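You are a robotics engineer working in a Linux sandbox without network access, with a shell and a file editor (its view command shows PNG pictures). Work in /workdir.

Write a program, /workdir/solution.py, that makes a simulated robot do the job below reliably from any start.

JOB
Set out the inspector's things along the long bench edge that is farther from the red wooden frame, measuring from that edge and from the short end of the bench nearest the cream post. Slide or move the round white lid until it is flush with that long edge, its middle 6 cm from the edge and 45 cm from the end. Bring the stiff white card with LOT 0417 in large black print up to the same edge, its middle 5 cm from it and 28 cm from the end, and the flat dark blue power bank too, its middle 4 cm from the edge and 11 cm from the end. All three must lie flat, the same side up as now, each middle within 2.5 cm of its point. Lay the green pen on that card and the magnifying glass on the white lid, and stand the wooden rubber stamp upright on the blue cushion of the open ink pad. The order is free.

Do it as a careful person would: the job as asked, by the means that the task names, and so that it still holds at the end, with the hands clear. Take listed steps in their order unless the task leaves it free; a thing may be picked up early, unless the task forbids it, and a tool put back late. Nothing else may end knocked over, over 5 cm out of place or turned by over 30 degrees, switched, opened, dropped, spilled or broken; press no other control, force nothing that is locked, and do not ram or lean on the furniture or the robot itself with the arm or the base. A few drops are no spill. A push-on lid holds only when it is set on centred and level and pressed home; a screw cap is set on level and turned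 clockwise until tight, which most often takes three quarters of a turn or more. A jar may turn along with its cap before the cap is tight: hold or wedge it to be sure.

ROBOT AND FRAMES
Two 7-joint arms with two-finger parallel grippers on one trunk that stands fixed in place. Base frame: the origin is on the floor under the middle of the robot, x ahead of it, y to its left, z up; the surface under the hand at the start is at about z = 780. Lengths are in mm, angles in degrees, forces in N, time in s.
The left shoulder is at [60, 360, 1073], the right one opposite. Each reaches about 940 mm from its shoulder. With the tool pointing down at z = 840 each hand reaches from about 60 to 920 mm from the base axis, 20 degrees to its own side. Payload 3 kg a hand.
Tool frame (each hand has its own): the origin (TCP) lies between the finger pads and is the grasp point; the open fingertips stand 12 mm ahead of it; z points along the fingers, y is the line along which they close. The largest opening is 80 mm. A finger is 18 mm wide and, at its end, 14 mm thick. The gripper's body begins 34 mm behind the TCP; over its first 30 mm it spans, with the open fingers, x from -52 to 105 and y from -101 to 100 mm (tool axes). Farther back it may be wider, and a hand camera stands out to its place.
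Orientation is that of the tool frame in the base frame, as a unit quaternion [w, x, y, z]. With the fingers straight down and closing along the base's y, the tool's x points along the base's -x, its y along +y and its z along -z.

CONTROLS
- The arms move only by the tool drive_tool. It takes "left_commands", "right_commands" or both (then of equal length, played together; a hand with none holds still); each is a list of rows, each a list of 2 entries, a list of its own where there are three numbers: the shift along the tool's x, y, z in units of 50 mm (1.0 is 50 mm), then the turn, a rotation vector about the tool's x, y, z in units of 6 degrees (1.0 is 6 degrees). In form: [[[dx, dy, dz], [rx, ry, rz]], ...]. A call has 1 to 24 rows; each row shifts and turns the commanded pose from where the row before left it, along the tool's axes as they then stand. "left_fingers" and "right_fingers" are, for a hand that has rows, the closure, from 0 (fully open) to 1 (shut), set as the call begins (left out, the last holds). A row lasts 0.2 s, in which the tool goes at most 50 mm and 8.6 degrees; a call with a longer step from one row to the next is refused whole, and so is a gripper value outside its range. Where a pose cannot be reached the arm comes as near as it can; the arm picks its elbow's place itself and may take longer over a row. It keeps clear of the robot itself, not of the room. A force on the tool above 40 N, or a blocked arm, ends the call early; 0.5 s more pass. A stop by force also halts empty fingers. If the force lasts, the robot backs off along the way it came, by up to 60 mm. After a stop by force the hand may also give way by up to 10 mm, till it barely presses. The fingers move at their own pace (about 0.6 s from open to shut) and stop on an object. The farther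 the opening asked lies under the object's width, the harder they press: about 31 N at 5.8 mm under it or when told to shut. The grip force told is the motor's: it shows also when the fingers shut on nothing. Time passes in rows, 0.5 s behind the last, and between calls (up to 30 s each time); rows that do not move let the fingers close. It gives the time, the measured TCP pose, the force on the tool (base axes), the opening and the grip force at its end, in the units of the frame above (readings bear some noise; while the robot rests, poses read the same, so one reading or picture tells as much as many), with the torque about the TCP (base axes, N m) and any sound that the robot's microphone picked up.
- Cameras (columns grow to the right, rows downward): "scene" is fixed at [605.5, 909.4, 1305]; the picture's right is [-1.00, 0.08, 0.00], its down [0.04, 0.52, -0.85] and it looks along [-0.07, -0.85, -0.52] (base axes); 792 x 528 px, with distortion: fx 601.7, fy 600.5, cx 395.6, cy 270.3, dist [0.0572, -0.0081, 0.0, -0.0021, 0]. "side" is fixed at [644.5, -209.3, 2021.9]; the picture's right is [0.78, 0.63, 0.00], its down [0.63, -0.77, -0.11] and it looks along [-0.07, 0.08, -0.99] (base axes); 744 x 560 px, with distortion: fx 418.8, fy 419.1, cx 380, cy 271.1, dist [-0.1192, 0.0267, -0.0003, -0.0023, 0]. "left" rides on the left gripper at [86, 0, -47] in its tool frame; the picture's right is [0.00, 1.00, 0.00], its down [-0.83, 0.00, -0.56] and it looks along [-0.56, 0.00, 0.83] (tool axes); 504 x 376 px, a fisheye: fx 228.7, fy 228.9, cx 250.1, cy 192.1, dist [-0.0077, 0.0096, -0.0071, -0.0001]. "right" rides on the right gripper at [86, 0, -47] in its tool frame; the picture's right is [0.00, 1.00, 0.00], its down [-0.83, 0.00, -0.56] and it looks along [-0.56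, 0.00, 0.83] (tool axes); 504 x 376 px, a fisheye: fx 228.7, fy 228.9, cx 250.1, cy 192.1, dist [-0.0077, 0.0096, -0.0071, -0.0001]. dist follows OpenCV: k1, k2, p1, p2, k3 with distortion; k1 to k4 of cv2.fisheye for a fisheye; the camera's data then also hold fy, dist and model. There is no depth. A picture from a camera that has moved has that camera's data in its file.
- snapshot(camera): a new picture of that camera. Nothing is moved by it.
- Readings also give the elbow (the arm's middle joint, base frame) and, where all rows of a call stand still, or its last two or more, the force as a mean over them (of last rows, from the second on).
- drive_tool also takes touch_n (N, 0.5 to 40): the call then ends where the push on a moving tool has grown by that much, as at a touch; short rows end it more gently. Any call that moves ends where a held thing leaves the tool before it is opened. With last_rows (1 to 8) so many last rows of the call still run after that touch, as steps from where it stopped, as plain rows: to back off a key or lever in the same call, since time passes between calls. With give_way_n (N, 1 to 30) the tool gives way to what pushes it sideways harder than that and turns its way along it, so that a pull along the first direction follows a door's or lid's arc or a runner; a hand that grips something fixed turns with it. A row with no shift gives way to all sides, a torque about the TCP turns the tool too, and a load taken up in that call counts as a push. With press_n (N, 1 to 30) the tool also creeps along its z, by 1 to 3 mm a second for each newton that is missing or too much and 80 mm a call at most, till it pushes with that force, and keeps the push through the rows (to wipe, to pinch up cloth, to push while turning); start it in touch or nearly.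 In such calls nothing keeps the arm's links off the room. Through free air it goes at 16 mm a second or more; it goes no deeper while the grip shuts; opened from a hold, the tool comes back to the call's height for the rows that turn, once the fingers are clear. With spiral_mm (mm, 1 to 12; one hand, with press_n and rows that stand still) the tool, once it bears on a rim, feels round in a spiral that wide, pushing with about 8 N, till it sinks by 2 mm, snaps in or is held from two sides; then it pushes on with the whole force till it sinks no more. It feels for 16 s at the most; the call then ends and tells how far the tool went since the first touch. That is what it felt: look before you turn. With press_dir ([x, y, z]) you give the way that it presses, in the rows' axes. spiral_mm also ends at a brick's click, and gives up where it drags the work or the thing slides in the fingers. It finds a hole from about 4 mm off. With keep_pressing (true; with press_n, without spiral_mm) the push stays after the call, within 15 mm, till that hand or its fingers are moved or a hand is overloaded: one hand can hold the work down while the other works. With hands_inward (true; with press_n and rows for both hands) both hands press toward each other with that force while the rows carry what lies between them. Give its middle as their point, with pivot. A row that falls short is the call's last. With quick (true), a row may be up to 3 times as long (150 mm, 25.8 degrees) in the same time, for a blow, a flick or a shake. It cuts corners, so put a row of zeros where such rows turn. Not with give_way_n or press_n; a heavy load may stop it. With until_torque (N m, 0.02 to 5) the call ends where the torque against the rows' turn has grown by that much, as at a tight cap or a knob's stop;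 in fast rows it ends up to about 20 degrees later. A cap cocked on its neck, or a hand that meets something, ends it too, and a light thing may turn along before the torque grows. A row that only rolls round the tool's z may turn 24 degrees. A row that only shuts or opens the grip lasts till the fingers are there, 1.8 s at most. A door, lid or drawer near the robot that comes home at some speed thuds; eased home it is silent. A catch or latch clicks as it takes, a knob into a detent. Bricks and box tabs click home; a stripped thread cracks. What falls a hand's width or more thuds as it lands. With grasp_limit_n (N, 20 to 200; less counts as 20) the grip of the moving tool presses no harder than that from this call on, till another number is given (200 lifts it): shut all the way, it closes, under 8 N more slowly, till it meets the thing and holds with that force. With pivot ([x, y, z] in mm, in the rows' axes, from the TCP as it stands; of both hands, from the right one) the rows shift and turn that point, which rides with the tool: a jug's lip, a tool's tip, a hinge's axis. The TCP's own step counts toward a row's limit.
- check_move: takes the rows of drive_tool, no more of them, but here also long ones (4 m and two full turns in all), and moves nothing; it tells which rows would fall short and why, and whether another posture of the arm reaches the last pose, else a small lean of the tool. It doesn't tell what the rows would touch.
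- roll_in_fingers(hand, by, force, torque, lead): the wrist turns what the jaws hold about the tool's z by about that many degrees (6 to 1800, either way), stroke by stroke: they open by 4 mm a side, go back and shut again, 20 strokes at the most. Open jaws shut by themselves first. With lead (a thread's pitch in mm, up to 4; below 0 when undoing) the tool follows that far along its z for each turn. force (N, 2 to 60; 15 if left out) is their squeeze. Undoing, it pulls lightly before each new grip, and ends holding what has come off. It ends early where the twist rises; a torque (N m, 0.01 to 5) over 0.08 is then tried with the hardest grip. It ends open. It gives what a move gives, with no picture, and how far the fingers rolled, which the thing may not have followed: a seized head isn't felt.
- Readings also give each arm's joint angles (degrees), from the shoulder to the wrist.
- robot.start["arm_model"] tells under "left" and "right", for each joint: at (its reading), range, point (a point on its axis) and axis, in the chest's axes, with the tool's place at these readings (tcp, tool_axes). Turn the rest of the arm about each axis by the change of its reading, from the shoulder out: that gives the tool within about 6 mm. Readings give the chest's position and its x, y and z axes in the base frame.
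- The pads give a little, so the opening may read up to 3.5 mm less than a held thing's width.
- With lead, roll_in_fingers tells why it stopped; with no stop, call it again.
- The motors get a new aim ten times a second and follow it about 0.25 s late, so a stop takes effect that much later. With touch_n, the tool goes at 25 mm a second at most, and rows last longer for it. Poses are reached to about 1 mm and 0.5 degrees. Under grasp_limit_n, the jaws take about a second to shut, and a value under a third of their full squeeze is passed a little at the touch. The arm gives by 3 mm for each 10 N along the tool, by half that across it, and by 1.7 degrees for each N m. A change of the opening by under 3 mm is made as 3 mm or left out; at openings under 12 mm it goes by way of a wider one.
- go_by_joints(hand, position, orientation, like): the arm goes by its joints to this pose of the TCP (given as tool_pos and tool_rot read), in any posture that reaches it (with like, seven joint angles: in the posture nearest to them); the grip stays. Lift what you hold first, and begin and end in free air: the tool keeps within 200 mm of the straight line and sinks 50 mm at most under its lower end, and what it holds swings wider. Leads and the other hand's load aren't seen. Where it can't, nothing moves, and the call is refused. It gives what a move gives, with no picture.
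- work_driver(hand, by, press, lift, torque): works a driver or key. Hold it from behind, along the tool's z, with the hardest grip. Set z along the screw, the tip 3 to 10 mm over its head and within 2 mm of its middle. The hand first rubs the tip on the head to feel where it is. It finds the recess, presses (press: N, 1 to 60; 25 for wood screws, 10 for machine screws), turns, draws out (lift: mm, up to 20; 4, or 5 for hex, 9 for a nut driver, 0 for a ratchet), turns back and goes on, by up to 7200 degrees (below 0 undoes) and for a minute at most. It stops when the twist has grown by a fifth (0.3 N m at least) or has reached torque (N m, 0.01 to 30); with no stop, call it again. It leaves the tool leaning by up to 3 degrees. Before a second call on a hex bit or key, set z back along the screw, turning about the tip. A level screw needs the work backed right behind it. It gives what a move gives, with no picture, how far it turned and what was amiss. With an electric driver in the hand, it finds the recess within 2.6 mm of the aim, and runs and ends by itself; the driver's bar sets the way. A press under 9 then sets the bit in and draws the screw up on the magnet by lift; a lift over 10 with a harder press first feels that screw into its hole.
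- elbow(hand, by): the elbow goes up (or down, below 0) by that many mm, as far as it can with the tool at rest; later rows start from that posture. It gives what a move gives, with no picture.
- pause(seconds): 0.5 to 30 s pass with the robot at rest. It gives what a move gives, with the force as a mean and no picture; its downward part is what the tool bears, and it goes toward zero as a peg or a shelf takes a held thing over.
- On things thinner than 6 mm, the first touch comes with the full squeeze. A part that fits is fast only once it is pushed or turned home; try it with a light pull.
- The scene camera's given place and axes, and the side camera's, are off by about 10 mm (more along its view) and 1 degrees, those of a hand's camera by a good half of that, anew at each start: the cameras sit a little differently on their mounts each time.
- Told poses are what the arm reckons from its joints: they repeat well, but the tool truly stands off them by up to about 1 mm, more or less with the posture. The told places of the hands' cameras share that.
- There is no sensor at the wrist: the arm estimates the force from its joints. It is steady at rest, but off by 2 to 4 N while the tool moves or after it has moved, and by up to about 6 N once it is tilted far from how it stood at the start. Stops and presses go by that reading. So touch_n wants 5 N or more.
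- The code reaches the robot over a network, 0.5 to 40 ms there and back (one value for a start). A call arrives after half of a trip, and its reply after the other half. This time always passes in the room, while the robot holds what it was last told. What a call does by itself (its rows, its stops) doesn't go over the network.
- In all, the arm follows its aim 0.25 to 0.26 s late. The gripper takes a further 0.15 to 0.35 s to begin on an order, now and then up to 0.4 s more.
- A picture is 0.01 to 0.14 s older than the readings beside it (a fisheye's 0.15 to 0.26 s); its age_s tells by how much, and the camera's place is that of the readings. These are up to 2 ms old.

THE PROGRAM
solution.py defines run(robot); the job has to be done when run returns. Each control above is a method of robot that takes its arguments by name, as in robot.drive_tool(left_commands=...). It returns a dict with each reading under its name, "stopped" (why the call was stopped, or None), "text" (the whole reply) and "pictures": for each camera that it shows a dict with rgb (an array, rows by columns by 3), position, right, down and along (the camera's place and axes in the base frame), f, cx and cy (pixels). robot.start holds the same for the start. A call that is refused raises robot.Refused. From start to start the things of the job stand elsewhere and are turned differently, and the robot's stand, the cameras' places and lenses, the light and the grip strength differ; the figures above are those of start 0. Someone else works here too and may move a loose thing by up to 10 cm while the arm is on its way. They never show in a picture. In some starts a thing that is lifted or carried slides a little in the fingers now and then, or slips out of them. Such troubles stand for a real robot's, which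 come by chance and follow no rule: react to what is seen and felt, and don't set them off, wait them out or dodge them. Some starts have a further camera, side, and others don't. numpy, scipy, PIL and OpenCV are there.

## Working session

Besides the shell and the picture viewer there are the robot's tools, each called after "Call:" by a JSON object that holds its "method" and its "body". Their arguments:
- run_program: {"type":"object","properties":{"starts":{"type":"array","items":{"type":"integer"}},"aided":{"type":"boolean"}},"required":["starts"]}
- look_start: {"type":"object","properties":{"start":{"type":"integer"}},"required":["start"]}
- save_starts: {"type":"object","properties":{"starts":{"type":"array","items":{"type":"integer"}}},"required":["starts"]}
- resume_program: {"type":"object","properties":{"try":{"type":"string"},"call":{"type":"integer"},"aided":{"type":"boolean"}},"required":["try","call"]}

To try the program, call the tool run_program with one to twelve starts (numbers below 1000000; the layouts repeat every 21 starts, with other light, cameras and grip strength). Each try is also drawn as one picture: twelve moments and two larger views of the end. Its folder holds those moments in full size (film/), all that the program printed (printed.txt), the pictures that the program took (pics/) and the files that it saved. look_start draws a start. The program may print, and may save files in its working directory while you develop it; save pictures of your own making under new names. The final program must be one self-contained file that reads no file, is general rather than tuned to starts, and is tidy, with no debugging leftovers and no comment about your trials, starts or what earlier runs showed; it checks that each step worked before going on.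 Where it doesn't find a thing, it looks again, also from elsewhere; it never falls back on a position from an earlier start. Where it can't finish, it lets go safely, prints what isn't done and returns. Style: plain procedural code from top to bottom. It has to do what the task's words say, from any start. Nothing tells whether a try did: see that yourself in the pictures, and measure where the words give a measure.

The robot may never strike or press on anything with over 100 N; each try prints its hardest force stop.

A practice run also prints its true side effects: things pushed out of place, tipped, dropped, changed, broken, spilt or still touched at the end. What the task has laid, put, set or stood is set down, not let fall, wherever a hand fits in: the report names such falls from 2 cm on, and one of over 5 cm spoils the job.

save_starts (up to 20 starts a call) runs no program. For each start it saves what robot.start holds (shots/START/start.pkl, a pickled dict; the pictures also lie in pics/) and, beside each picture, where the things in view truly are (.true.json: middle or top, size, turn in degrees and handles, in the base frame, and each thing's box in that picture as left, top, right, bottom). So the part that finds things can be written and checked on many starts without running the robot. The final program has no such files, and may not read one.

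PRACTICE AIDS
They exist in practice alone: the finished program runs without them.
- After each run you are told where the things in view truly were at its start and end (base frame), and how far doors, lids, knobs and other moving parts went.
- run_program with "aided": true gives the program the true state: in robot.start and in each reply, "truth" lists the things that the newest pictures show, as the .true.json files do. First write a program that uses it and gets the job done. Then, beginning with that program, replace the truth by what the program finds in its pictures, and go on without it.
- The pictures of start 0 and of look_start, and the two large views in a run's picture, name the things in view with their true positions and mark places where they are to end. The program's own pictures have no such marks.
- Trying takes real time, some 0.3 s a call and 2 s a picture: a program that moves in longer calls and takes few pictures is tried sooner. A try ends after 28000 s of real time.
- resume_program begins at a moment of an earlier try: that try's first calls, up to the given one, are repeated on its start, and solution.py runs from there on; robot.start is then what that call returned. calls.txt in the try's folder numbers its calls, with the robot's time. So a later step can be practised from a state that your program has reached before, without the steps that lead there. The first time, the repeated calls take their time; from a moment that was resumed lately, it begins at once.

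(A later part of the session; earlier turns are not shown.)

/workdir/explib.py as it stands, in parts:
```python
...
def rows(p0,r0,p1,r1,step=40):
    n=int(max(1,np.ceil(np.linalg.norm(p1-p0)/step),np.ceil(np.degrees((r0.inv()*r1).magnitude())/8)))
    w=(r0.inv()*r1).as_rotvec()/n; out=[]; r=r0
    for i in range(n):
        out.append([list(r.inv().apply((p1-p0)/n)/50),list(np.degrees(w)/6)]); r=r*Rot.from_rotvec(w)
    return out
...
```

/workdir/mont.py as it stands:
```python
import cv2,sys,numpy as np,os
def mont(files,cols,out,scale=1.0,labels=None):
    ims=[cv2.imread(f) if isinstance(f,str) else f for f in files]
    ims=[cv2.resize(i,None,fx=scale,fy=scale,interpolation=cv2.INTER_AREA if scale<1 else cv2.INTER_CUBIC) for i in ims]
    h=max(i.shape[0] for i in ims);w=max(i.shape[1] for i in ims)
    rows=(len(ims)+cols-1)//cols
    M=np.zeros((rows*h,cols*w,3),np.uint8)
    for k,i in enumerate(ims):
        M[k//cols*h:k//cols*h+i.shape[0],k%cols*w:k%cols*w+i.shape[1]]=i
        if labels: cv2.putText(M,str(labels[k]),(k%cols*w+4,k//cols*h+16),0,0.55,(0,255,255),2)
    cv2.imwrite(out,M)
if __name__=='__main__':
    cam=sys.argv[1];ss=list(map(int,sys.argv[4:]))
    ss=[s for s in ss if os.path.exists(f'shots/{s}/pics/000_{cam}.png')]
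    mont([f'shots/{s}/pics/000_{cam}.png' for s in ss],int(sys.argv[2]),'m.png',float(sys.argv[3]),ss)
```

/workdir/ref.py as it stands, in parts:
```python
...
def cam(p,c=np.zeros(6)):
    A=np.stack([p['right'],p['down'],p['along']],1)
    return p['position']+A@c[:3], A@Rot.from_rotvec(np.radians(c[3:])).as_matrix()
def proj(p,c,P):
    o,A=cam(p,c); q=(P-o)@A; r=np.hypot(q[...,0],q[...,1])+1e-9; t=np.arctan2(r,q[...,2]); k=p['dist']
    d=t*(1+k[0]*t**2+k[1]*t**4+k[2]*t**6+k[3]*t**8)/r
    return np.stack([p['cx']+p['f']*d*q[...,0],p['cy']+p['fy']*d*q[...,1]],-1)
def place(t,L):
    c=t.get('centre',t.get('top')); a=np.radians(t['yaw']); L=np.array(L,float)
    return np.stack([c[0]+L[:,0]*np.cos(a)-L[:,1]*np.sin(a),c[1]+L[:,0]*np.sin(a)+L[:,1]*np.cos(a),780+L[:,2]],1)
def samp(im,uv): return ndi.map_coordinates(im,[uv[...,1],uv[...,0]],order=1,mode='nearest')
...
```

```bash
cd /workdir; cat > shapes.py <<'E'
from ref import *
from mont import mont
D={f[5:-4]:pickle.load(open(f,'rb')) for f in sorted(glob.glob('data/s*.pkl'))}
def avg(name,tag,L,shape,sel=None):
    acc=[]
    for k,d in D.items():
        for l in d['log']:
            if l['tag']==tag:
                P=place(d['T'][name],L)
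                if sel and not sel(l,d['T'][name]): continue
                uv=proj(l['pic'],d['cal'][l['hand']],P).reshape(*shape,2).astype(np.float32)
                acc.append(cv2.remap(l['pic']['rgb'][...,::-1].copy(),uv[...,0],uv[...,1],cv2.INTER_CUBIC))
    return np.median(acc,0).astype(np.uint8)
def grid(hx,hy,z,s=4):
    X,Y=np.meshgrid(np.arange(-hx*s,hx*s)/s,np.arange(-hy*s,hy*s)/s); return np.c_[X.ravel(),Y.ravel(),np.full(X.size,z)],X.shape
def ticks(im,s=4):
    h,w=im.shape[:2]
    for x in range(w//2%(10*s),w,10*s):
        for y in range(h//2%(10*s),h,10*s): cv2.circle(im,(x,y),2 if x==w//2 or y==h//2 else 1,(0,0,255),-1)
    return im
ims=[ticks(avg('magnifying glass','magnifying glass',*grid(105,55,9))),ticks(avg('pen','pen',*grid(85,25,5))),ticks(avg('ink pad','ink pad_top',*grid(65,80,13)))]
# stamp: vertical plane facing the camera, from survey views
out=[]
for k,d in D.items():
  for l in d['log']:
    if l['hand']=='right':
        t=d['T']['rubber stamp']; o,_=cam(l['pic'],d['cal']['right']); v=np.array(t['centre'])-o; el=np.degrees(np.arctan2(-v[2],np.hypot(*v[:2])))
        uv=proj(l['pic'],d['cal']['right'],np.array(t['centre']))
        if el<42 and np.linalg.norm(v)<260 and uv[1]<250 and np.hypot(uv[0]-250,uv[1]-190)<200:
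            e=np.r_[-v[1],v[0],0]/np.hypot(*v[:2]); X,Z=np.meshgrid(np.arange(-160,160)/4,100-np.arange(480)/4)
            P=np.r_[t['centre'][:2],780]+X[...,None]*e+Z[...,None]*[0,0,1]; uv=proj(l['pic'],d['cal']['right'],P).astype(np.float32)
            out.append((np.linalg.norm(v),el,ticks(cv2.remap(l['pic']['rgb'][...,::-1].copy(),uv[...,0],uv[...,1],cv2.INTER_CUBIC))))
out.sort(key=lambda x:x[0]); print([(round(a),round(b)) for a,b,_ in out[:4]])
M=np.zeros((1130,1380,3),np.uint8); M[:440,:840]=ims[0]; M[440:640,:680]=ims[1]; M[:640,850:1370]=ims[2]
for i,o in enumerate(out[:4]): M[650:,i*320:i*320+320]=o[2]
cv2.imwrite('m.png',M)
E
python3 shapes.py
cat > cols.py <<'E'
from ref import *
D={f[5:-4]:pickle.load(open(f,'rb')) for f in sorted(glob.glob('data/s*.pkl'))}
def g(x0,x1,y0,y1,z): return [(x,y,z) for x in np.linspace(x0,x1,6) for y in np.linspace(y0,y1,4)]
a=np.linspace(0,6.28,24)
C={'lid':('lid',g(-35,35,-35,35,9)),'card':('inspection card',g(-55,55,-30,-5,1)),'bank':('power bank',g(-60,60,-26,26,15)),'cush':('ink pad_top',g(-40,40,-22,22,14)),'padlid':('ink pad',g(-40,40,15,60,3)),
 'handle':('magnifying glass',g(-85,-20,-3,3,9)),'ring':('magnifying glass',np.c_[53.5+38.5*np.cos(a),38.5*np.sin(a),0*a+9]),'knob':('rubber stamp',g(-6,6,-6,6,63)),'penA':('pen',g(-50,-5,-1.5,1.5,5)),'penB':('pen',g(25,45,-1.5,1.5,5)),'table':(None,None)}
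R={k:[] for k in C}
for k,d in D.items():
  for l in d['log']:
    p=l['pic']; c=d['cal'][l['hand']]
    for n,(name,L) in C.items():
        if name: P=place(d['T'][name],L)
        else: ex,ey=d['corner']; P=np.array([(ex+u,ey-v,780) for u in range(15,130,15) for v in list(range(340,500,12))])
        uv=proj(p,c,P); ok=(uv[:,1]<240)&(uv[:,1]>3)&(np.hypot(uv[:,0]-250,uv[:,1]-190)<225)&(np.linalg.norm(P-p['position'],axis=1)<380)
        if ok.any(): R[n].append(np.stack([samp(p['rgb'][...,i].astype(float),uv[ok]) for i in range(3)],1))
pickle.dump(R,open('cols.pkl','wb'))
for n,v in R.items():
    v=np.concatenate(v); r,gg,b=v.T; s=v.sum(1)/3+15
    q=lambda x,m=1:np.round(np.percentile(x*m,[0.5,5,50,95,99.5])).astype(int)
    print(f'{n:7s} V',q(s-15),'G-R',q(gg-r),'(G-R)/s',q((gg-r)/s,100),'(B-G)/s',q((b-gg)/s,100),'(R-B)/s',q((r-b)/s,100))
E
python3 cols.py
```

```text
[(192, 41), (220, 41), (221, 38), (242, 30)]
lid     V [194 219 253 255 255] G-R [-15 -11   0   3  21] (G-R)/s [-6 -4  0  1  8] (B-G)/s [-8 -5  0  0  1] (R-B)/s [-9 -1  0  8 14]
card    V [174 205 248 255 255] G-R [-14 -11   0   3   6] (G-R)/s [-6 -5  0  1  3] (B-G)/s [-8 -5 -1  0  1] (R-B)/s [-3 -1  1  7 10]
bank    V [ 54  64  96 157 195] G-R [-11  -5   2   8  11] (G-R)/s [-7 -3  2  8 10] (B-G)/s [-1  2 10 21 26] (R-B)/s [-35 -28 -11   1   7]
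cush    V [ 82  96 122 160 187] G-R [11 19 34 45 51] (G-R)/s [ 8 13 25 32 35] (B-G)/s [28 33 51 61 66] (R-B)/s [-101  -93  -76  -47  -36]
padlid  V [ 56  76 130 193 244] G-R [-17 -12  -5   8  11] (G-R)/s [-12  -9  -4   6   9] (B-G)/s [-9 -8 -4  3  6] (R-B)/s [-12  -9   7  16  19]
handle  V [ 48  61  93 160 207] G-R [-12 -10  -5   7  11] (G-R)/s [-13 -10  -4   7   9] (B-G)/s [-10  -8  -4   3   5] (R-B)/s [-12  -9   8  16  20]
ring    V [ 12  21  59 128 181] G-R [-9 -6  1 10 20] (G-R)/s [-11  -6   1  15  26] (B-G)/s [-18 -13  -6   2   5] (R-B)/s [-20 -13   5  17  22]
knob    V [ 72  92 179 233 249] G-R [-58 -53 -36  -2   0] (G-R)/s [-37 -31 -20  -1   0] (B-G)/s [-38 -36 -30 -20  -7] (R-B)/s [ 7 24 50 66 74]
penA    V [ 45  69 112 169 214] G-R [-23  17  47  64  69] (G-R)/s [-12  13  38  51  60] (B-G)/s [-56 -53 -40 -19 -10] (R-B)/s [-18 -10   4  11  47]
penB    V [ 22  37  65  95 112] G-R [-8 -7 -2 14 33] (G-R)/s [-10  -7  -2  21  41] (B-G)/s [-30 -13  -5   1   4] (R-B)/s [-31 -13   6  15  17]
table   V [ 37  48  67 117 176] G-R [ 8 23 39 53 60] (G-R)/s [ 4 19 48 71 79] (B-G)/s [-31 -27 -19  -9  -2] (R-B)/s [-58 -48 -29  -8   5]
```

View /workdir/m.png

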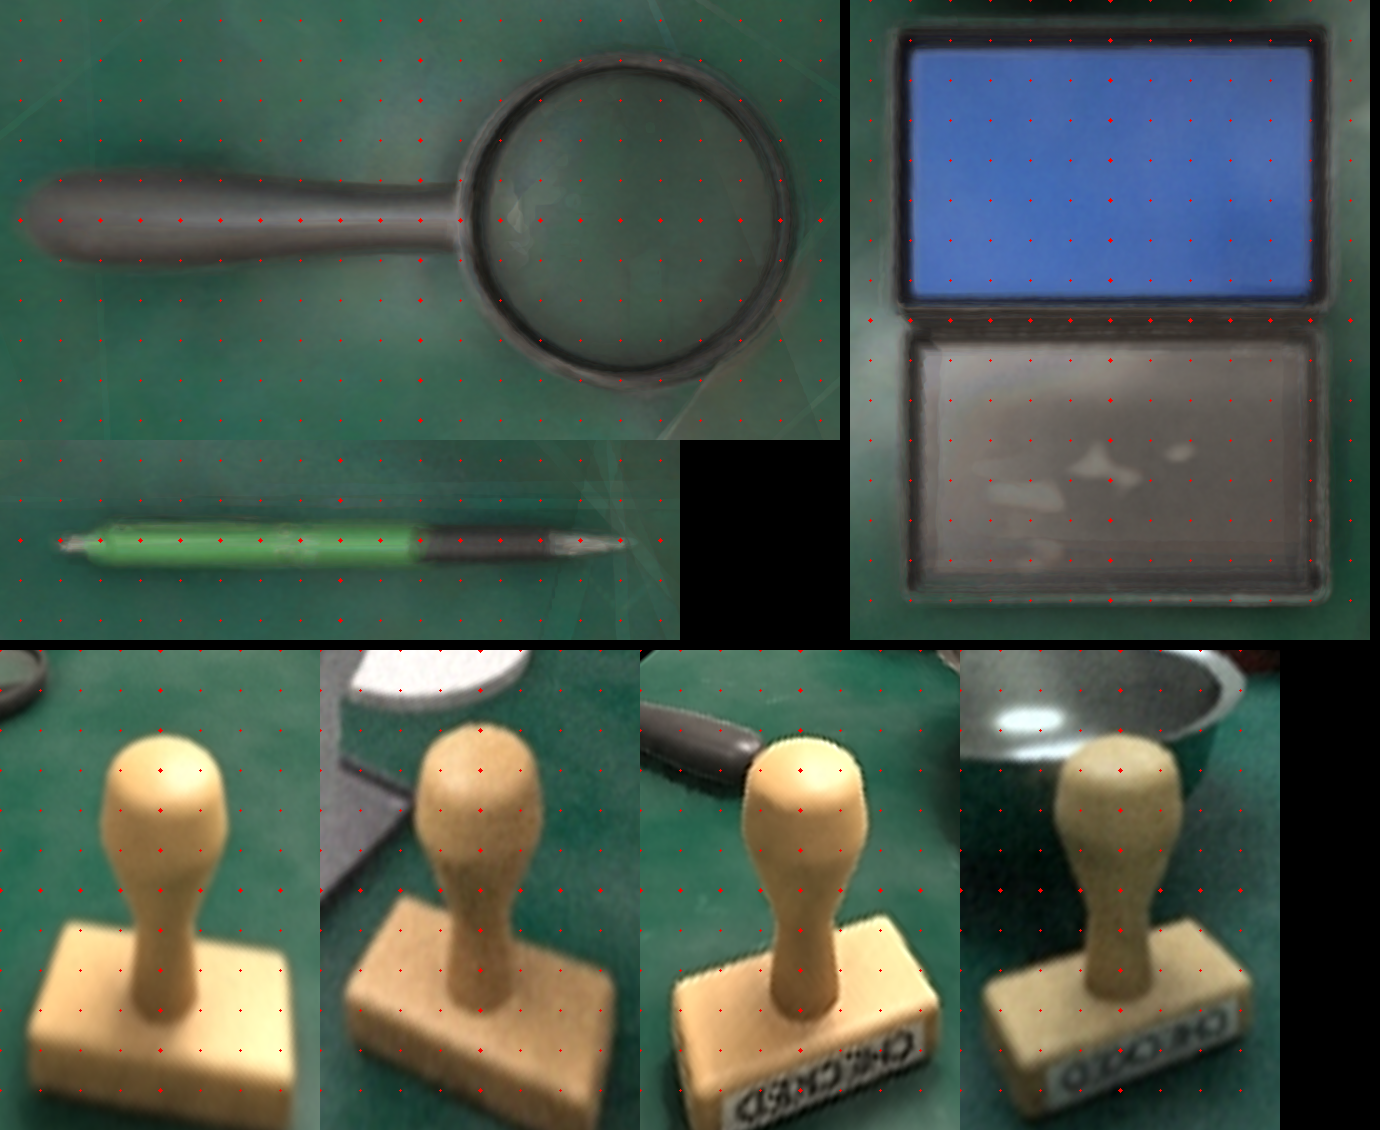

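```bash
cd /workdir; mkdir -p parts; cat > parts/1_head.py <<'E'
"""Set out the inspector's things along the bench edge.

The robot stands at the long edge away from the red frame, with the cream post's end of the
bench to its left. The hand cameras survey the bench and are calibrated against each other's
views. Then one step at a time is planned, checked from close by, carried out and checked again.

Lengths are in mm and angles in degrees. A thing's pose is [x, y, z of its underside, yaw];
a hand's pose is [x, y, z of the TCP, yaw, tilt], with the fingers down at a tilt of zero.
Bench coordinates are the distances from the long edge and from the short end.
"""
import cv2
import numpy as np
from scipy import ndimage
from scipy.optimize import least_squares
from scipy.spatial.transform import Rotation

TABLE = 780.0
SIDES = {"left": 1, "right": -1}
GOALS = {"lid": (60, 450), "card": (50, 280), "power bank": (40, 110)}
BASES = {"stamp": "ink pad", "magnifier": "lid", "pen": "card"}

# How a thing looks: for each colour, level slices through it as rounded rectangles
# (x, y, z, half length, half width, corner radius, wall thickness or 0 if solid).
LOOKS = {
    "ink pad": {
        "blue": [(0, 0, 14, 50, 31, 1, 0)],
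        "plain": [(0, 36, 2, 54, 71, 4, 0), (0, 0, 15, 54, 35, 4, 0), (0, 72, 9, 54, 35, 4, 0)],
    },
    "lid": {"white": [(0, 0, 9, 58, 58, 58, 0), (0, 0, 6, 58, 58, 58, 0)]},
    "card": {"white": [(0, 0, 0.8, 63.5, 38, 0, 0)]},
    "power bank": {
        "plain": [(0, 0, 3, 70, 34, 10, 0), (0, 0, 13, 70, 34, 10, 0)],
        "navy": [(0, 0, 14, 68, 32, 9, 0)],
    },
    "stamp": {
        "wood": [(0, 0, z, 31, 13, 2, 0) for z in (5, 11, 17)]
        + [(0, 0, z, r, r, r, 0) for z, r in
           ((24, 8), (31, 7.5), (38, 9), (45, 12), (52, 14.5), (59, 15.5), (66, 13.5), (72, 8))],
    },
    "magnifier": {
        "dark": [(52.5, 0, z, 42, 42, 42, 5) for z in (4, 9, 14)]
        + [(-66, 0, 9, 31, 12, 12, 0), (-35, 0, 9, 20, 10, 10, 0), (-10, 0, 9, 25, 8, 4, 0)],
    },
    "pen": {"lime": [(-21.5, 0, 5, 41.5, 5.5, 3, 0)], "dark": [(37, 0, 5, 17, 5.5, 2, 0)]},
}

# The room a thing takes up, as rounded boxes (x, y, half length, half width, corner radius, height).
SOLIDS = {
    "ink pad": [(0, 0, 55, 36, 4, 16), (0, 72, 55, 36, 4, 12)],
    "lid": [(0, 0, 58, 58, 58, 9.5)],
    "card": [(0, 0, 63.5, 38, 0, 0.8)],
    "power bank": [(0, 0, 70, 34, 8, 15)],
    "stamp": [(0, 0, 31, 15, 2, 20), (0, 0, 16, 16, 16, 78)],
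    "magnifier": [(52.5, 0, 42, 42, 42, 16), (-42, 0, 55, 12, 10, 18)],
    "pen": [(0, 0, 71, 6, 5, 11)],
}

STRIP = (330, 1150)  # the part of the bench that is searched, from the edge and from the end
CELL = 3.0
GOOD_FIT = 0.55

state = {}


# ---------------------------------------------------------------- geometry

def turned(xy, degrees):
    """Points turned about the origin."""
    xy = np.asarray(xy, float)
    c, s = np.cos(np.radians(degrees)), np.sin(np.radians(degrees))
    return np.stack([c * xy[..., 0] - s * xy[..., 1], s * xy[..., 0] + c * xy[..., 1]], -1)


def wrapped(degrees, period=360):
    return (degrees + period / 2) % period - period / 2


def in_frame(xy, pose):
    """Base points in the frame of a thing."""
    return turned(xy - pose[:2], -pose[3])


def from_bench(uv):
    return state["corner"] + turned(np.asarray(uv, float) * [1, -1], state["skew"])


def to_bench(xy):
    return turned(xy - state["corner"], -state["skew"]) * [1, -1]


def box_distance(xy, x, y, half_x, half_y, radius):
    """Signed distance from points to a rounded rectangle."""
    a = np.abs(xy[..., 0] - x) - (half_x - radius)
    b = np.abs(xy[..., 1] - y) - (half_y - radius)
    return np.hypot(np.maximum(a, 0), np.maximum(b, 0)) + np.minimum(np.maximum(a, b), 0) - radius


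def grid(xs, ys):
    return np.stack(np.meshgrid(xs, ys, indexing="ij"), -1).astype(float)


def ramp(value, zero, one):
    return np.clip((value - zero) / (one - zero), 0, 1)


E
cat > parts/2_vision.py <<'E'
# ---------------------------------------------------------------- pictures

def colour_maps(rgb):
    """For each colour that matters, how well each pixel matches it, from 0 to 1."""
    rgb = cv2.GaussianBlur(rgb.astype(np.float32), (0, 0), 0.7)
    red, green, blue = rgb[..., 0], rgb[..., 1], rgb[..., 2]
    light = rgb.mean(-1)
    g_r, b_g, r_b = ((a - b) / (light + 15) for a, b in ((green, red), (blue, green), (red, blue)))
    greenish = ramp(g_r, 0.08, 0.24) * ramp(b_g, 0.10, 0.02)
    lime = ramp(g_r, 0.05, 0.2) * ramp(r_b / (np.abs(g_r) + 0.1), -0.36, -0.16) * ramp(b_g, -0.10, -0.22)
    white = ramp(rgb.min(-1), 125, 190) * ramp(np.abs(r_b), 0.3, 0.2)
    wood = ramp(r_b, 0.14, 0.3) * ramp(g_r, 0.1, 0.02) * ramp(g_r / (np.abs(r_b) + 0.01), -0.85, -0.7)
    plain = (1 - greenish) * ramp(light, 215, 185)
    return {
        "bench": greenish * (1 - lime), "lime": lime, "white": white, "wood": wood, "plain": plain,
        "blue": ramp(b_g, 0.18, 0.32) * ramp(r_b, -0.25, -0.42),
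        "navy": ramp(b_g, -0.04, 0.04) * ramp(r_b, -0.5, -0.38) * ramp(light, 215, 185),
        "dark": (1 - greenish) * ramp(light, 150, 105) * (1 - wood),
    }


def lens_angle(picture, angle):
    k = picture["dist"]
    return angle * (1 + k[0] * angle ** 2 + k[1] * angle ** 4 + k[2] * angle ** 6 + k[3] * angle ** 8)


def camera_rays(picture):
    """The sight line of each pixel of a fisheye, in the camera's axes."""
    height, width = picture["rgb"].shape[:2]
    column, row = np.meshgrid(np.arange(width), np.arange(height))
    x, y = (column - picture["cx"]) / picture["f"], (row - picture["cy"]) / picture["fy"]
    radius = np.hypot(x, y) + 1e-9
    angles = np.linspace(0, 1.5, 300)
    angle = np.interp(radius, lens_angle(picture, angles), angles)
    return np.stack([np.sin(angle) * x / radius, np.sin(angle) * y / radius, np.cos(angle)], -1)


def camera_pose(picture, error):
    """A camera's place and axes, given the shift and turn by which it sits off on its mount."""
    axes = np.stack([picture["right"], picture["down"], picture["along"]], 1)
    return picture["position"] + axes @ error[:3], axes @ Rotation.from_rotvec(error[3:], degrees=True).as_matrix()


def aim(view):
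    """Work out a view's sight lines, and which of them pass clear of the hand and the lens's rim."""
    own_rays = camera_rays(view["picture"])
    view["origin"], view["axes"] = camera_pose(view["picture"], state["mount"][view["hand"]])
    view["rays"] = own_rays @ view["axes"].T
    start, rays = (view["origin"] - view["tcp"]) @ view["tool"], view["rays"] @ view["tool"]
    view["open"] = (own_rays[..., 2] > 0.48) & (view["rays"][..., 2] < -0.25)
    for face in (14, -12):
        hit = start + rays * ((face - start[0]) / np.minimum(rays[..., :1], -1e-3))
        finger = np.abs(np.abs(hit[..., 1]) - view["gap"] / 2 - 13) < 19
        view["open"] &= ~((finger & (hit[..., 2] < 18)) | (hit[..., 2] < -15))
    return view


def pixels_of(view, xy, z):
    """Where points at height z show in a view, as columns and rows."""
    picture = view["picture"]
    q = (np.concatenate([xy, np.full_like(xy[..., :1], z)], -1) - view["origin"]) @ view["axes"]
    radius = np.hypot(q[..., 0], q[..., 1]) + 1e-9
    scale = lens_angle(picture, np.minimum(np.arctan2(radius, q[..., 2]), 1.5)) / radius
    return (np.float32(picture["cx"] + picture["f"] * scale * q[..., 0]),
            np.float32(picture["cy"] + picture["fy"] * scale * q[..., 1]))


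def from_above(view, image, xy, z):
    """An image of the view laid out on a level grid of points; zero where they are hidden."""
    return cv2.remap(np.float32(image * view["open"]), *pixels_of(view, xy, z), cv2.INTER_LINEAR)


def at_height(origin, rays, z):
    return origin[:2] + rays[..., :2] * ((z - origin[2]) / np.minimum(rays[..., 2:], -1e-3))


def outline_distance(slices, pose, origin, rays):
    """How far sight lines pass outside a thing's outline; below zero where they hit it."""
    nearest = np.inf
    for x, y, z, half_x, half_y, radius, wall in slices:
        d = box_distance(in_frame(at_height(origin, rays, pose[2] + z), pose), x, y, half_x, half_y, radius)
        nearest = np.minimum(nearest, np.maximum(d, -d - wall) if wall else d)
    return nearest


def telling(view, colour):
    """The pixels that can tell whether a thing of this colour is there."""
    usable = view["open"].copy()
    if colour != "wood":
        usable &= ndimage.maximum_filter(view["colours"]["wood"], 3) < 0.5
    if colour in ("plain", "dark", "navy"):
        usable &= (to_bench(at_height(view["origin"], view["rays"], TABLE)) > 2).all(-1)
    return usable


def middle_height(name):
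    return np.mean([piece[2] for piece in next(iter(LOOKS[name].values()))])


def seen_share(view, name, pose):
    """How much of a thing at this pose would be in the picture."""
    points = grid(np.arange(-110, 111, 5), np.arange(-110, 111, 5))
    inside = np.min([box_distance(points, *box[:5]) for box in SOLIDS[name]], 0) < 0
    shown = from_above(view, 1, pose[:2] + turned(points, pose[3]), pose[2] + middle_height(name))
    return shown[inside].mean()


def fit(view, name, pose):
    """Move a thing's outline onto the picture. Gives the pose and the overlap, from 0 to 1."""
    pose = np.array(pose, float)
    span = np.linalg.norm(view["origin"] - pose[:3])
    near = (view["rays"] @ (pose[:3] - view["origin"]) > np.sqrt(max(span ** 2 - 135 ** 2, 0)))
    pools = []
    for colour, slices in LOOKS[name].items():
        pool = near & view["usable"][colour]
        pools.append((slices, view["rays"][pool], view["colours"][colour][pool]))

    def layers(band):
        for slices, rays, match in pools:
            d = outline_distance(slices, pose, view["origin"], rays)
            yield slices, rays, match, d, np.flatnonzero(np.abs(d) < band)

    for softness in (4.0, 2.0, max(0.8, span / 300)):
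        samples = [(slices, rays[rim][::len(rim) // 1200 + 1], match[rim][::len(rim) // 1200 + 1])
                   for slices, rays, match, _, rim in layers(3 * softness + 3)]
        if len(samples[0][1]) < 30:
            return pose, 0.0

        def misfit(step):
            trial = pose + [step[0], step[1], 0, step[2]]
            return np.concatenate([
                0.5 - 0.5 * np.tanh(outline_distance(slices, trial, view["origin"], rays) / softness) - match
                for slices, rays, match in samples] + [0.02 * step])

        step = least_squares(misfit, np.zeros(3), method="lm", xtol=1e-2, ftol=1e-3, max_nfev=40).x
        pose += [step[0], step[1], 0, step[2]]
    overlaps = []
    for _, _, match, d, _ in layers(0):
        inside, around = d < -span / 500, (d > span / 250) & (d < 9)
        if inside.any() and around.any():
            overlaps.append(match[inside].mean() * (1 - match[around].mean()))
    if len(overlaps) < len(pools) or seen_share(view, name, pose) < 0.6:
        return pose, 0.0
    return pose, float(0.65 * overlaps[0] + 0.35 * overlaps[-1])


def templates(name):
    """A thing's outline from above at each yaw: positive inside, negative just around it."""
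    if name not in state["templates"]:
        points = grid(CELL * np.arange(-42, 43), CELL * np.arange(-42, 43))
        rays = np.concatenate([points, np.full_like(points[..., :1], -1e5)], -1)
        state["templates"][name] = {}
        for yaw in range(0, {"lid": 10, "card": 180, "power bank": 180, "stamp": 180}.get(name, 360), 10):
            masks = []
            for slices in LOOKS[name].values():
                d = outline_distance(slices, np.array([0, 0, 0, yaw]), np.array([0, 0, 1e5]), rays)
                inside, around = d < 1, (d > 3) & (d < 12)
                masks.append(np.float32(inside / inside.sum() - around / around.sum()))
            state["templates"][name][yaw] = masks
    return state["templates"][name]


def search(view, name, z):
    """The likeliest few poses of a thing on the part of the bench that a view shows."""
    u = np.arange(-150, STRIP[0] + 130, CELL)
    v = to_bench(view["origin"][:2])[1] + np.arange(-540, 540, CELL)
    xy = from_bench(grid(u, v)[:, ::-1])
    plans = [from_above(view, view["colours"][colour] * view["usable"][colour], xy, z + middle_height(name))
             for colour in LOOKS[name]]
    yaws = list(templates(name))
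    scores = np.array([
        sum(share * cv2.matchTemplate(plan, mask, cv2.TM_CCORR) for plan, mask, share in zip(plans, masks, (1, 0.5)))
        for masks in templates(name).values()])
    xy = xy[42:-42, 42:-42]
    uv = to_bench(xy)
    best = scores.max(0) * ((uv > -10) & (uv < STRIP)).all(-1)
    poses = []
    while len(poses) < 3 and best.max() > 0.25:
        i, j = np.unravel_index(best.argmax(), best.shape)
        poses.append(np.array([*xy[i, j], z, yaws[scores[:, i, j].argmax()] + state["skew"]]))
        best[np.linalg.norm(xy - xy[i, j], axis=-1) < 40] = 0
    if name == "stamp":
        poses = [pose + [0, 0, 0, yaw] for pose in poses[:2] for yaw in (0, 60, 120)]
    return poses


def detect(view, name, z=TABLE):
    """The best fit of a thing in a view, as pose and overlap."""
    fits = [fit(view, name, pose) for pose in search(view, name, z)]
    return max(fits, key=lambda found: found[1], default=(None, 0.0))


def prepare(view):
    """Get a view ready for finding things, with the camera and the bench as now known."""
    aim(view)
    view["usable"] = {colour: telling(view, colour) for colour in view["colours"]}
    return view


# ---------------------------------------------------------------- the bench and the cameras

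def border_points(view, along_edge):
    """Points where the green top begins, scanning in from the long edge or from the short end."""
    x, y = view["origin"][:2]
    if along_edge:
        xy = grid(y + np.arange(-300, 300, 6), np.arange(150, 800))[..., ::-1]
    else:
        xy = grid(state["corner"][0] + np.arange(15, 270, 4), y + np.arange(400, -250, -1))
    green, shown = from_above(view, view["colours"]["bench"], xy, TABLE), from_above(view, 1, xy, TABLE)
    inside = ndimage.minimum_filter1d(green, 15, axis=1, origin=-7) > 0.5
    lines = np.flatnonzero(inside.any(1))
    first = inside[lines].argmax(1)
    clear = (first > 12) & (shown[lines, first - 12] > 0.9)
    return xy[lines[clear], first[clear]]


def consensus_line(along, across, slopes):
    """Slope and offset of the line that most of the points lie on."""
    options = []
    for slope in slopes:
        offsets = np.sort(across - slope * along)
        counts = np.searchsorted(offsets, offsets + 6) - np.arange(len(offsets))
        options.append((counts.max(), slope, offsets[counts.argmax()] + 3))
    _, slope, offset = max(options)
    on_line = np.abs(across - slope * along - offset) < 4
    if len(slopes) > 1:
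        slope = np.polyfit(along[on_line], across[on_line], 1)[0]
    return slope, np.median((across - slope * along)[on_line])


def find_bench(views):
    """Find the bench's corner and the direction of its long edge. False if they aren't in view."""
    edge = np.concatenate([border_points(view, True) for view in views])
    if len(edge) < 30:
        return False
    slope, x0 = consensus_line(edge[:, 1], edge[:, 0], np.arange(-0.2, 0.2, 0.005))
    state["corner"] = np.array([x0 + slope * edge[:, 1].max(), 0])
    end = np.concatenate([border_points(view, False) for view in views if view["hand"] == "left"])
    if len(end) < 20:
        return False
    _, y0 = consensus_line(end[:, 0], end[:, 1], [-slope])
    state["corner"] = np.linalg.solve([[1, -slope], [slope, 1]], [x0, y0])
    state["skew"] = -np.degrees(np.arctan(slope))
    return True


def calibrate(sightings):
    """Find how each camera sits on its mount, so that all views put each thing at one place."""
    names = sorted({name for _, name, _ in sightings})
    heights = [pose[2] + middle_height(name) for _, name, pose in sightings]
    rays = [(np.append(pose[:2], z) - view["origin"]) @ view["axes"]
            for (view, _, pose), z in zip(sightings, heights)]

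    def misfit(values):
        mount, places = dict(zip(SIDES, values[:12].reshape(2, 6))), values[12:].reshape(-1, 2)
        errors = [values[:12] / np.tile([5, 5, 10, 0.6, 0.6, 0.6], 2) / 2]
        for (view, name, _), ray, z in zip(sightings, rays, heights):
            origin, axes = camera_pose(view["picture"], mount[view["hand"]])
            doubt = ray @ ray / (origin[2] - z) / 350
            errors.append((at_height(origin, axes @ ray, z) - places[names.index(name)]) / doubt)
        return np.concatenate(errors)

    places = [np.median([pose[:2] for _, seen, pose in sightings if seen == name], 0) for name in names]
    guess = np.concatenate([state["mount"][hand] for hand in SIDES] + places)
    values = least_squares(misfit, guess, loss="cauchy", f_scale=1.5, max_nfev=60).x
    state["mount"] = dict(zip(SIDES, values[:12].reshape(2, 6)))


E
cat > tv.py <<'E'
import pickle,glob,sys,time
exec(open('parts/1_head.py').read()); exec(open('parts/2_vision.py').read())
NAMES={'ink pad':'ink pad_top','lid':'lid','card':'inspection card','power bank':'power bank','stamp':'rubber stamp','magnifier':'magnifying glass','pen':'pen'}
PER={'lid':1e-6,'card':180,'power bank':180,'stamp':180}
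def mk(l):
    q=l['rot']; return dict(hand=l['hand'],picture=l['pic'],tcp=np.array(l['pos']),tool=Rotation.from_quat(q[1:]+q[:1]).as_matrix(),gap=l['gap'],colours=colour_maps(l['pic']['rgb']),tag=l['tag'])
def tpose(T,n):
    t=T[NAMES[n]]; c=t.get('centre',t.get('top')); return np.array([c[0],c[1],780,t['yaw']])
def load(s):
    d=pickle.load(open(f'data/s{s}.pkl','rb')); state.update(mount=dict(d['cal']),corner=np.array(d['corner'],float),skew=0.); state.setdefault('templates',{})
    return d,[prepare(mk(l)) for l in d['log']]
ALL=[1,2,3,5,6,7,8,9,11,13,14,16,18,19]
if __name__=='__main__':
    R=[]; t0=time.time()
    for s in (list(map(int,sys.argv[1:])) or ALL):
        d,V=load(s)
        for i,v in enumerate(V):
            for n in LOOKS:
                p,sc=detect(v,n); tp=tpose(d['T'],n); span=np.linalg.norm(v['origin']-tp[:3]); sh=seen_share(v,n,tp)
                e=(in_frame(p[:2],tp).tolist()+[wrapped(p[3]-tp[3],PER.get(n,360))]) if p is not None else [999,999,0]
                R.append((s,i,n,span,sh,sc,*e))
    pickle.dump(R,open('tv.pkl','wb')); print(time.time()-t0,len(R))
    for n in LOOKS:
        A=np.array([(r[0],r[1])+r[3:] for r in R if r[2]==n]); err=np.hypot(A[:,5],A[:,6]); vis=(A[:,2]<400)&(A[:,3]>0.9); good=(err<12)&(abs(A[:,7])<15)
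        print(n,'vis',vis.sum(),'score',np.percentile(A[vis&good,4],[0,5,50]).round(2),'bias',np.median(A[vis&good,5:],0).round(1),'err50/95',np.percentile(err[vis&good],[50,95]).round(1),'yaw95',np.percentile(abs(A[vis&good,7]),95).round(1),'missed',[(int(a[0]),int(a[1])) for a in A[vis&~good]][:6],'false',[(int(a[0]),int(a[1]),round(float(a[4]),2)) for a in sorted(A[~good],key=lambda a:-a[4])[:4]])
E
python3 tv.py
```

```text
339.6759259700775 1666
ink pad vis 92 score [0.5  0.81 0.89] bias [ 0.2  0.1 -0. ] err50/95 [1.1 2.6] yaw95 0.8 missed [] false [(1, 2, 0.8), (11, 13, 0.76), (13, 2, 0.72), (3, 15, 0.63)]
lid vis 100 score [0.74 0.88 0.98] bias [-0.5 -1.1  0. ] err50/95 [1.9 4.5] yaw95 0.0 missed [(1, 3)] false [(16, 7, 0.67), (6, 7, 0.62), (14, 7, 0.6), (1, 7, 0.59)]
card vis 59 score [0.77 0.89 0.97] bias [-0.2  0.2  0.1] err50/95 [0.6 1.5] yaw95 0.4 missed [] false [(2, 2, 0.94), (7, 14, 0.82), (7, 15, 0.78), (18, 13, 0.76)]
power bank vis 50 score [0.52 0.55 0.78] bias [0.1 0.3 0.2] err50/95 [1.2 4.3] yaw95 1.4 missed [(8, 4)] false [(18, 16, 0.82), (6, 12, 0.68), (8, 4, 0.67), (14, 6, 0.67)]
stamp vis 76 score [0.8  0.82 0.89] bias [ 0.   0.9 -0.3] err50/95 [2.2 6.8] yaw95 5.4 missed [] false [(2, 13, 0.61), (3, 7, 0.6), (13, 6, 0.5), (19, 6, 0.5)]
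magnifier vis 65 score [0.39 0.52 0.7 ] bias [-0.3 -0.  -0. ] err50/95 [1.8 5.4] yaw95 2.2 missed [(2, 11), (13, 1), (18, 9)] false [(9, 6, 0.59), (8, 0, 0.59), (9, 2, 0.56), (6, 15, 0.56)]
pen vis 71 score [0.44 0.58 0.87] bias [1.3 1.1 0. ] err50/95 [2.5 5.7] yaw95 1.6 missed [(19, 8)] false [(19, 8, 0.81), (1, 13, 0.72), (5, 14, 0.6), (7, 0, 0.59)]
```

```bash
cd /workdir; cat > show.py <<'E'
from tv import *
from mont import mont
def overlay(v,n,p,im=None,col=(255,0,255)):
    im=v['picture']['rgb'][...,::-1].copy() if im is None else im
    for sl in LOOKS[n].values():
        m=(outline_distance(sl,p,v['origin'],v['rays'])<0).astype(np.uint8)
        im[(cv2.dilate(m,np.ones((3,3)))-m)>0]=col
    return im
if __name__=='__main__':
    out=[];lab=[]
    for a in sys.argv[1:]:
        s,i,n=a.split(','); n=[k for k in LOOKS if k.startswith(n)][0]; d,V=load(int(s)); v=V[int(i)]; p,sc=detect(v,n)
        im=v['picture']['rgb'][...,::-1].copy(); im[~v['open']]//=2
        out.append(overlay(v,n,p,im) if p is not None else im); lab.append(f'{a} {sc:.2f}')
    mont(out,4,'m.png',0.9,lab)
E
python3 show.py 1,2,ink 1,3,lid 2,2,card 7,14,card 18,16,pow 8,4,pow 2,11,mag 13,1,mag 9,6,mag 19,8,pen 1,13,pen 2,13,sta
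```

```text
(no output)
```

View /workdir/m.png

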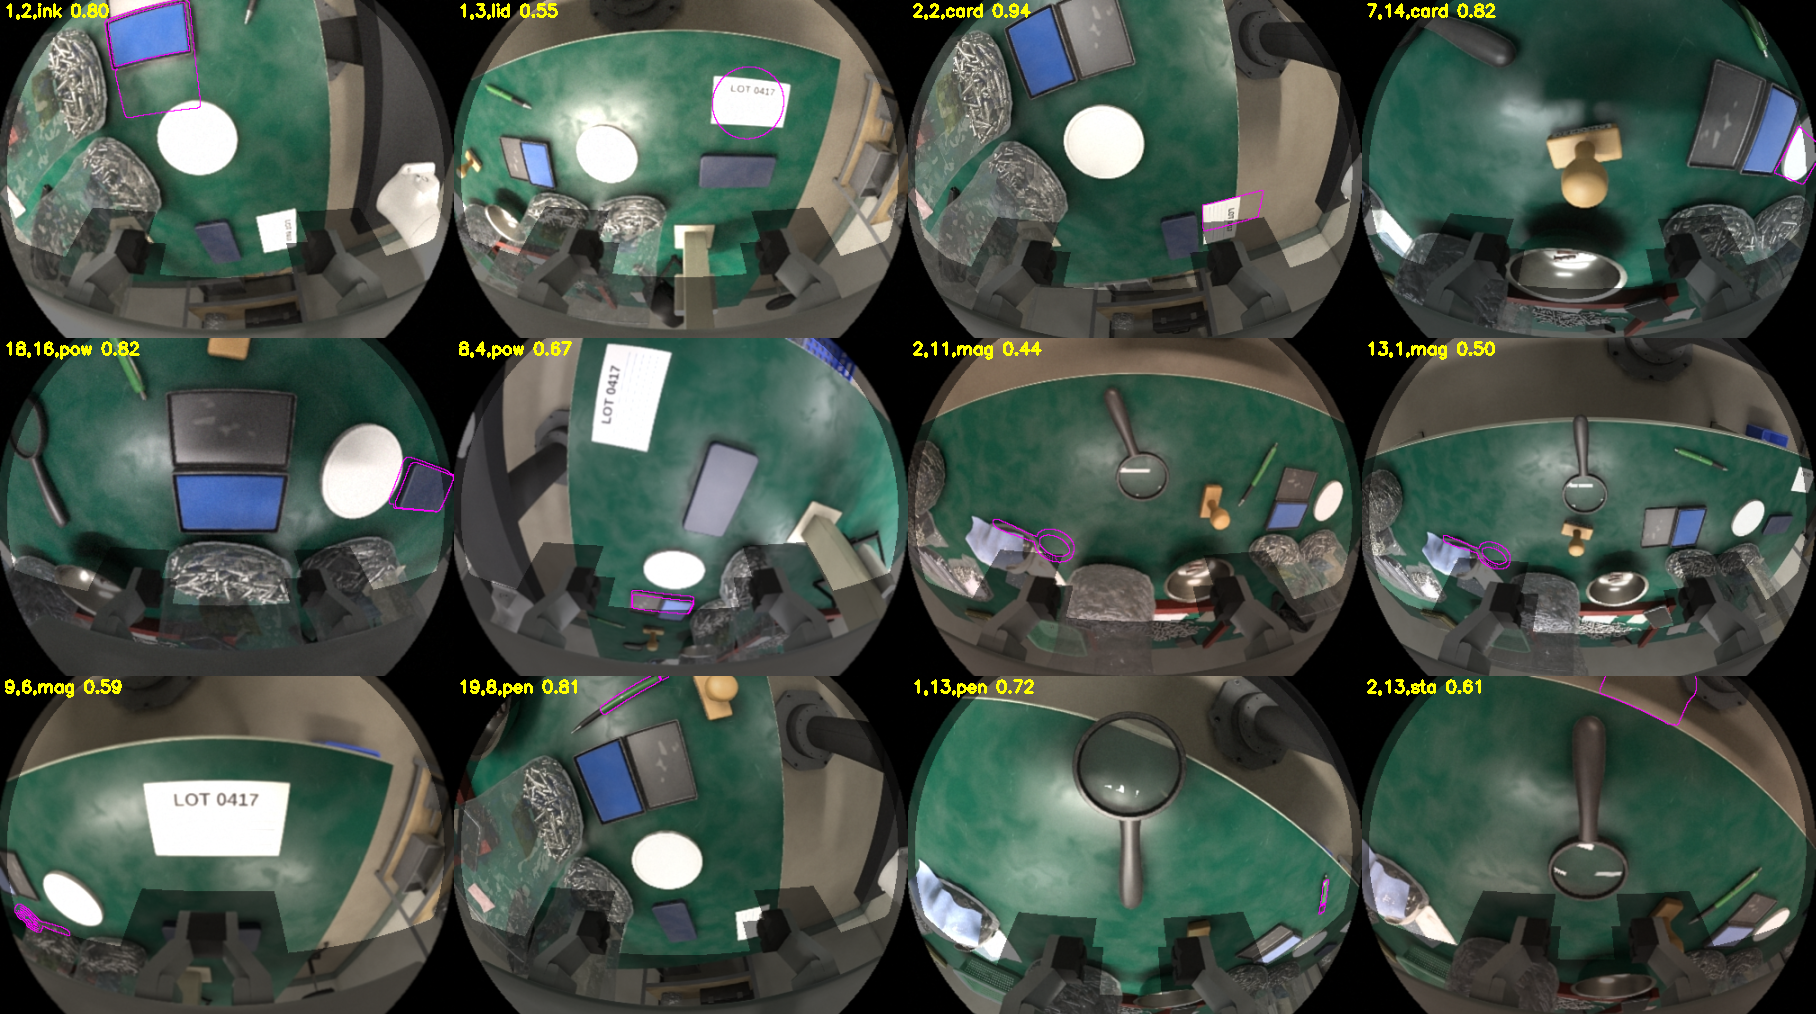

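```bash
cd /workdir; cat > wb.py <<'E'
from tv import *
rows=[]
for s in ALL:
    d,V=load(s)
    for v in V:
        rgb=v['picture']['rgb'].astype(float); own=camera_rays(v['picture'])
        start, rays = (v["origin"] - v["tcp"]) @ v["tool"], v["rays"] @ v["tool"]
        hit = start + rays * ((10 - start[0]) / np.minimum(rays[..., :1], -1e-3))
        fin=(abs(abs(hit[...,1])-v['gap']/2-13)<5)&(hit[...,2]<-8)&(hit[...,2]>-28)&(own[...,2]>0.48)
        body=(hit[...,2]<-36)&(own[...,2]>0.5)&(abs(hit[...,1])<60)
        rec={'fin':np.median(rgb[fin],0),'body':np.median(rgb[body],0) if body.any() else np.full(3,np.nan)}
        b=v['open']&(v['colours']['bench']>0.9); rec['bench']=np.median(rgb[b],0)
        for n,sl in (('magnifier',[(-66,0,9,25,8,8,0)]),('power bank',[(0,0,14,60,26,9,0)]),('ink pad',[(0,72,3,40,22,4,0)])):
            tp=tpose(d['T'],n); m=(outline_distance(sl,tp,v['origin'],v['rays'])<0)&v['open']
            if m.sum()>150: rec[n]=np.median(rgb[m],0)
        rows.append(rec)
for n in ('magnifier','power bank','ink pad'):
    A=[r for r in rows if n in r]
    ch=lambda k:np.array([[np.log(r[k][1]/r[k][0]),np.log(r[k][2]/r[k][1])] for r in A])
    print(n,len(A),'raw',ch(n).mean(0).round(3),ch(n).std(0).round(3),*[f'| {k} {np.nanmean(ch(n)-ch(k),0).round(3)} {np.nanstd(ch(n)-ch(k),0).round(3)}' for k in ('fin','body','bench')])
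print(np.nanpercentile([r['fin'] for r in rows],[0,50,100],axis=0),np.nanpercentile([r['body'] for r in rows],[0,50,100],axis=0),np.percentile([r['bench'] for r in rows],[0,50,100],axis=0))
E
python3 wb.py
```

```text
magnifier 84 raw [-0.031 -0.039] [0.056 0.038] | fin [-0.059  0.014] [0.019 0.014] | body [-0.036  0.022] [0.022 0.014] | bench [-0.68   0.157] [0.06  0.013]
power bank 143 raw [0.042 0.166] [0.048 0.07 ] | fin [0.033 0.227] [0.027 0.061] | body [0.054 0.232] [0.028 0.06 ] | bench [-0.584  0.369] [0.064 0.072]
ink pad 200 raw [-0.034 -0.034] [0.047 0.038] | fin [-0.051  0.027] [0.017 0.014] | body [-0.029  0.035] [0.019 0.015] | bench [-0.676  0.169] [0.065 0.018]
[[ 79.  83.  77.]
 [124. 125. 118.]
 [173. 173. 172.]] [[ 84.  86.  79.]
 [129. 127. 117.]
 [197. 192. 180.]] [[ 30.  64.  52.]
 [ 46.  87.  71.]
 [ 69. 126. 101.]]
```

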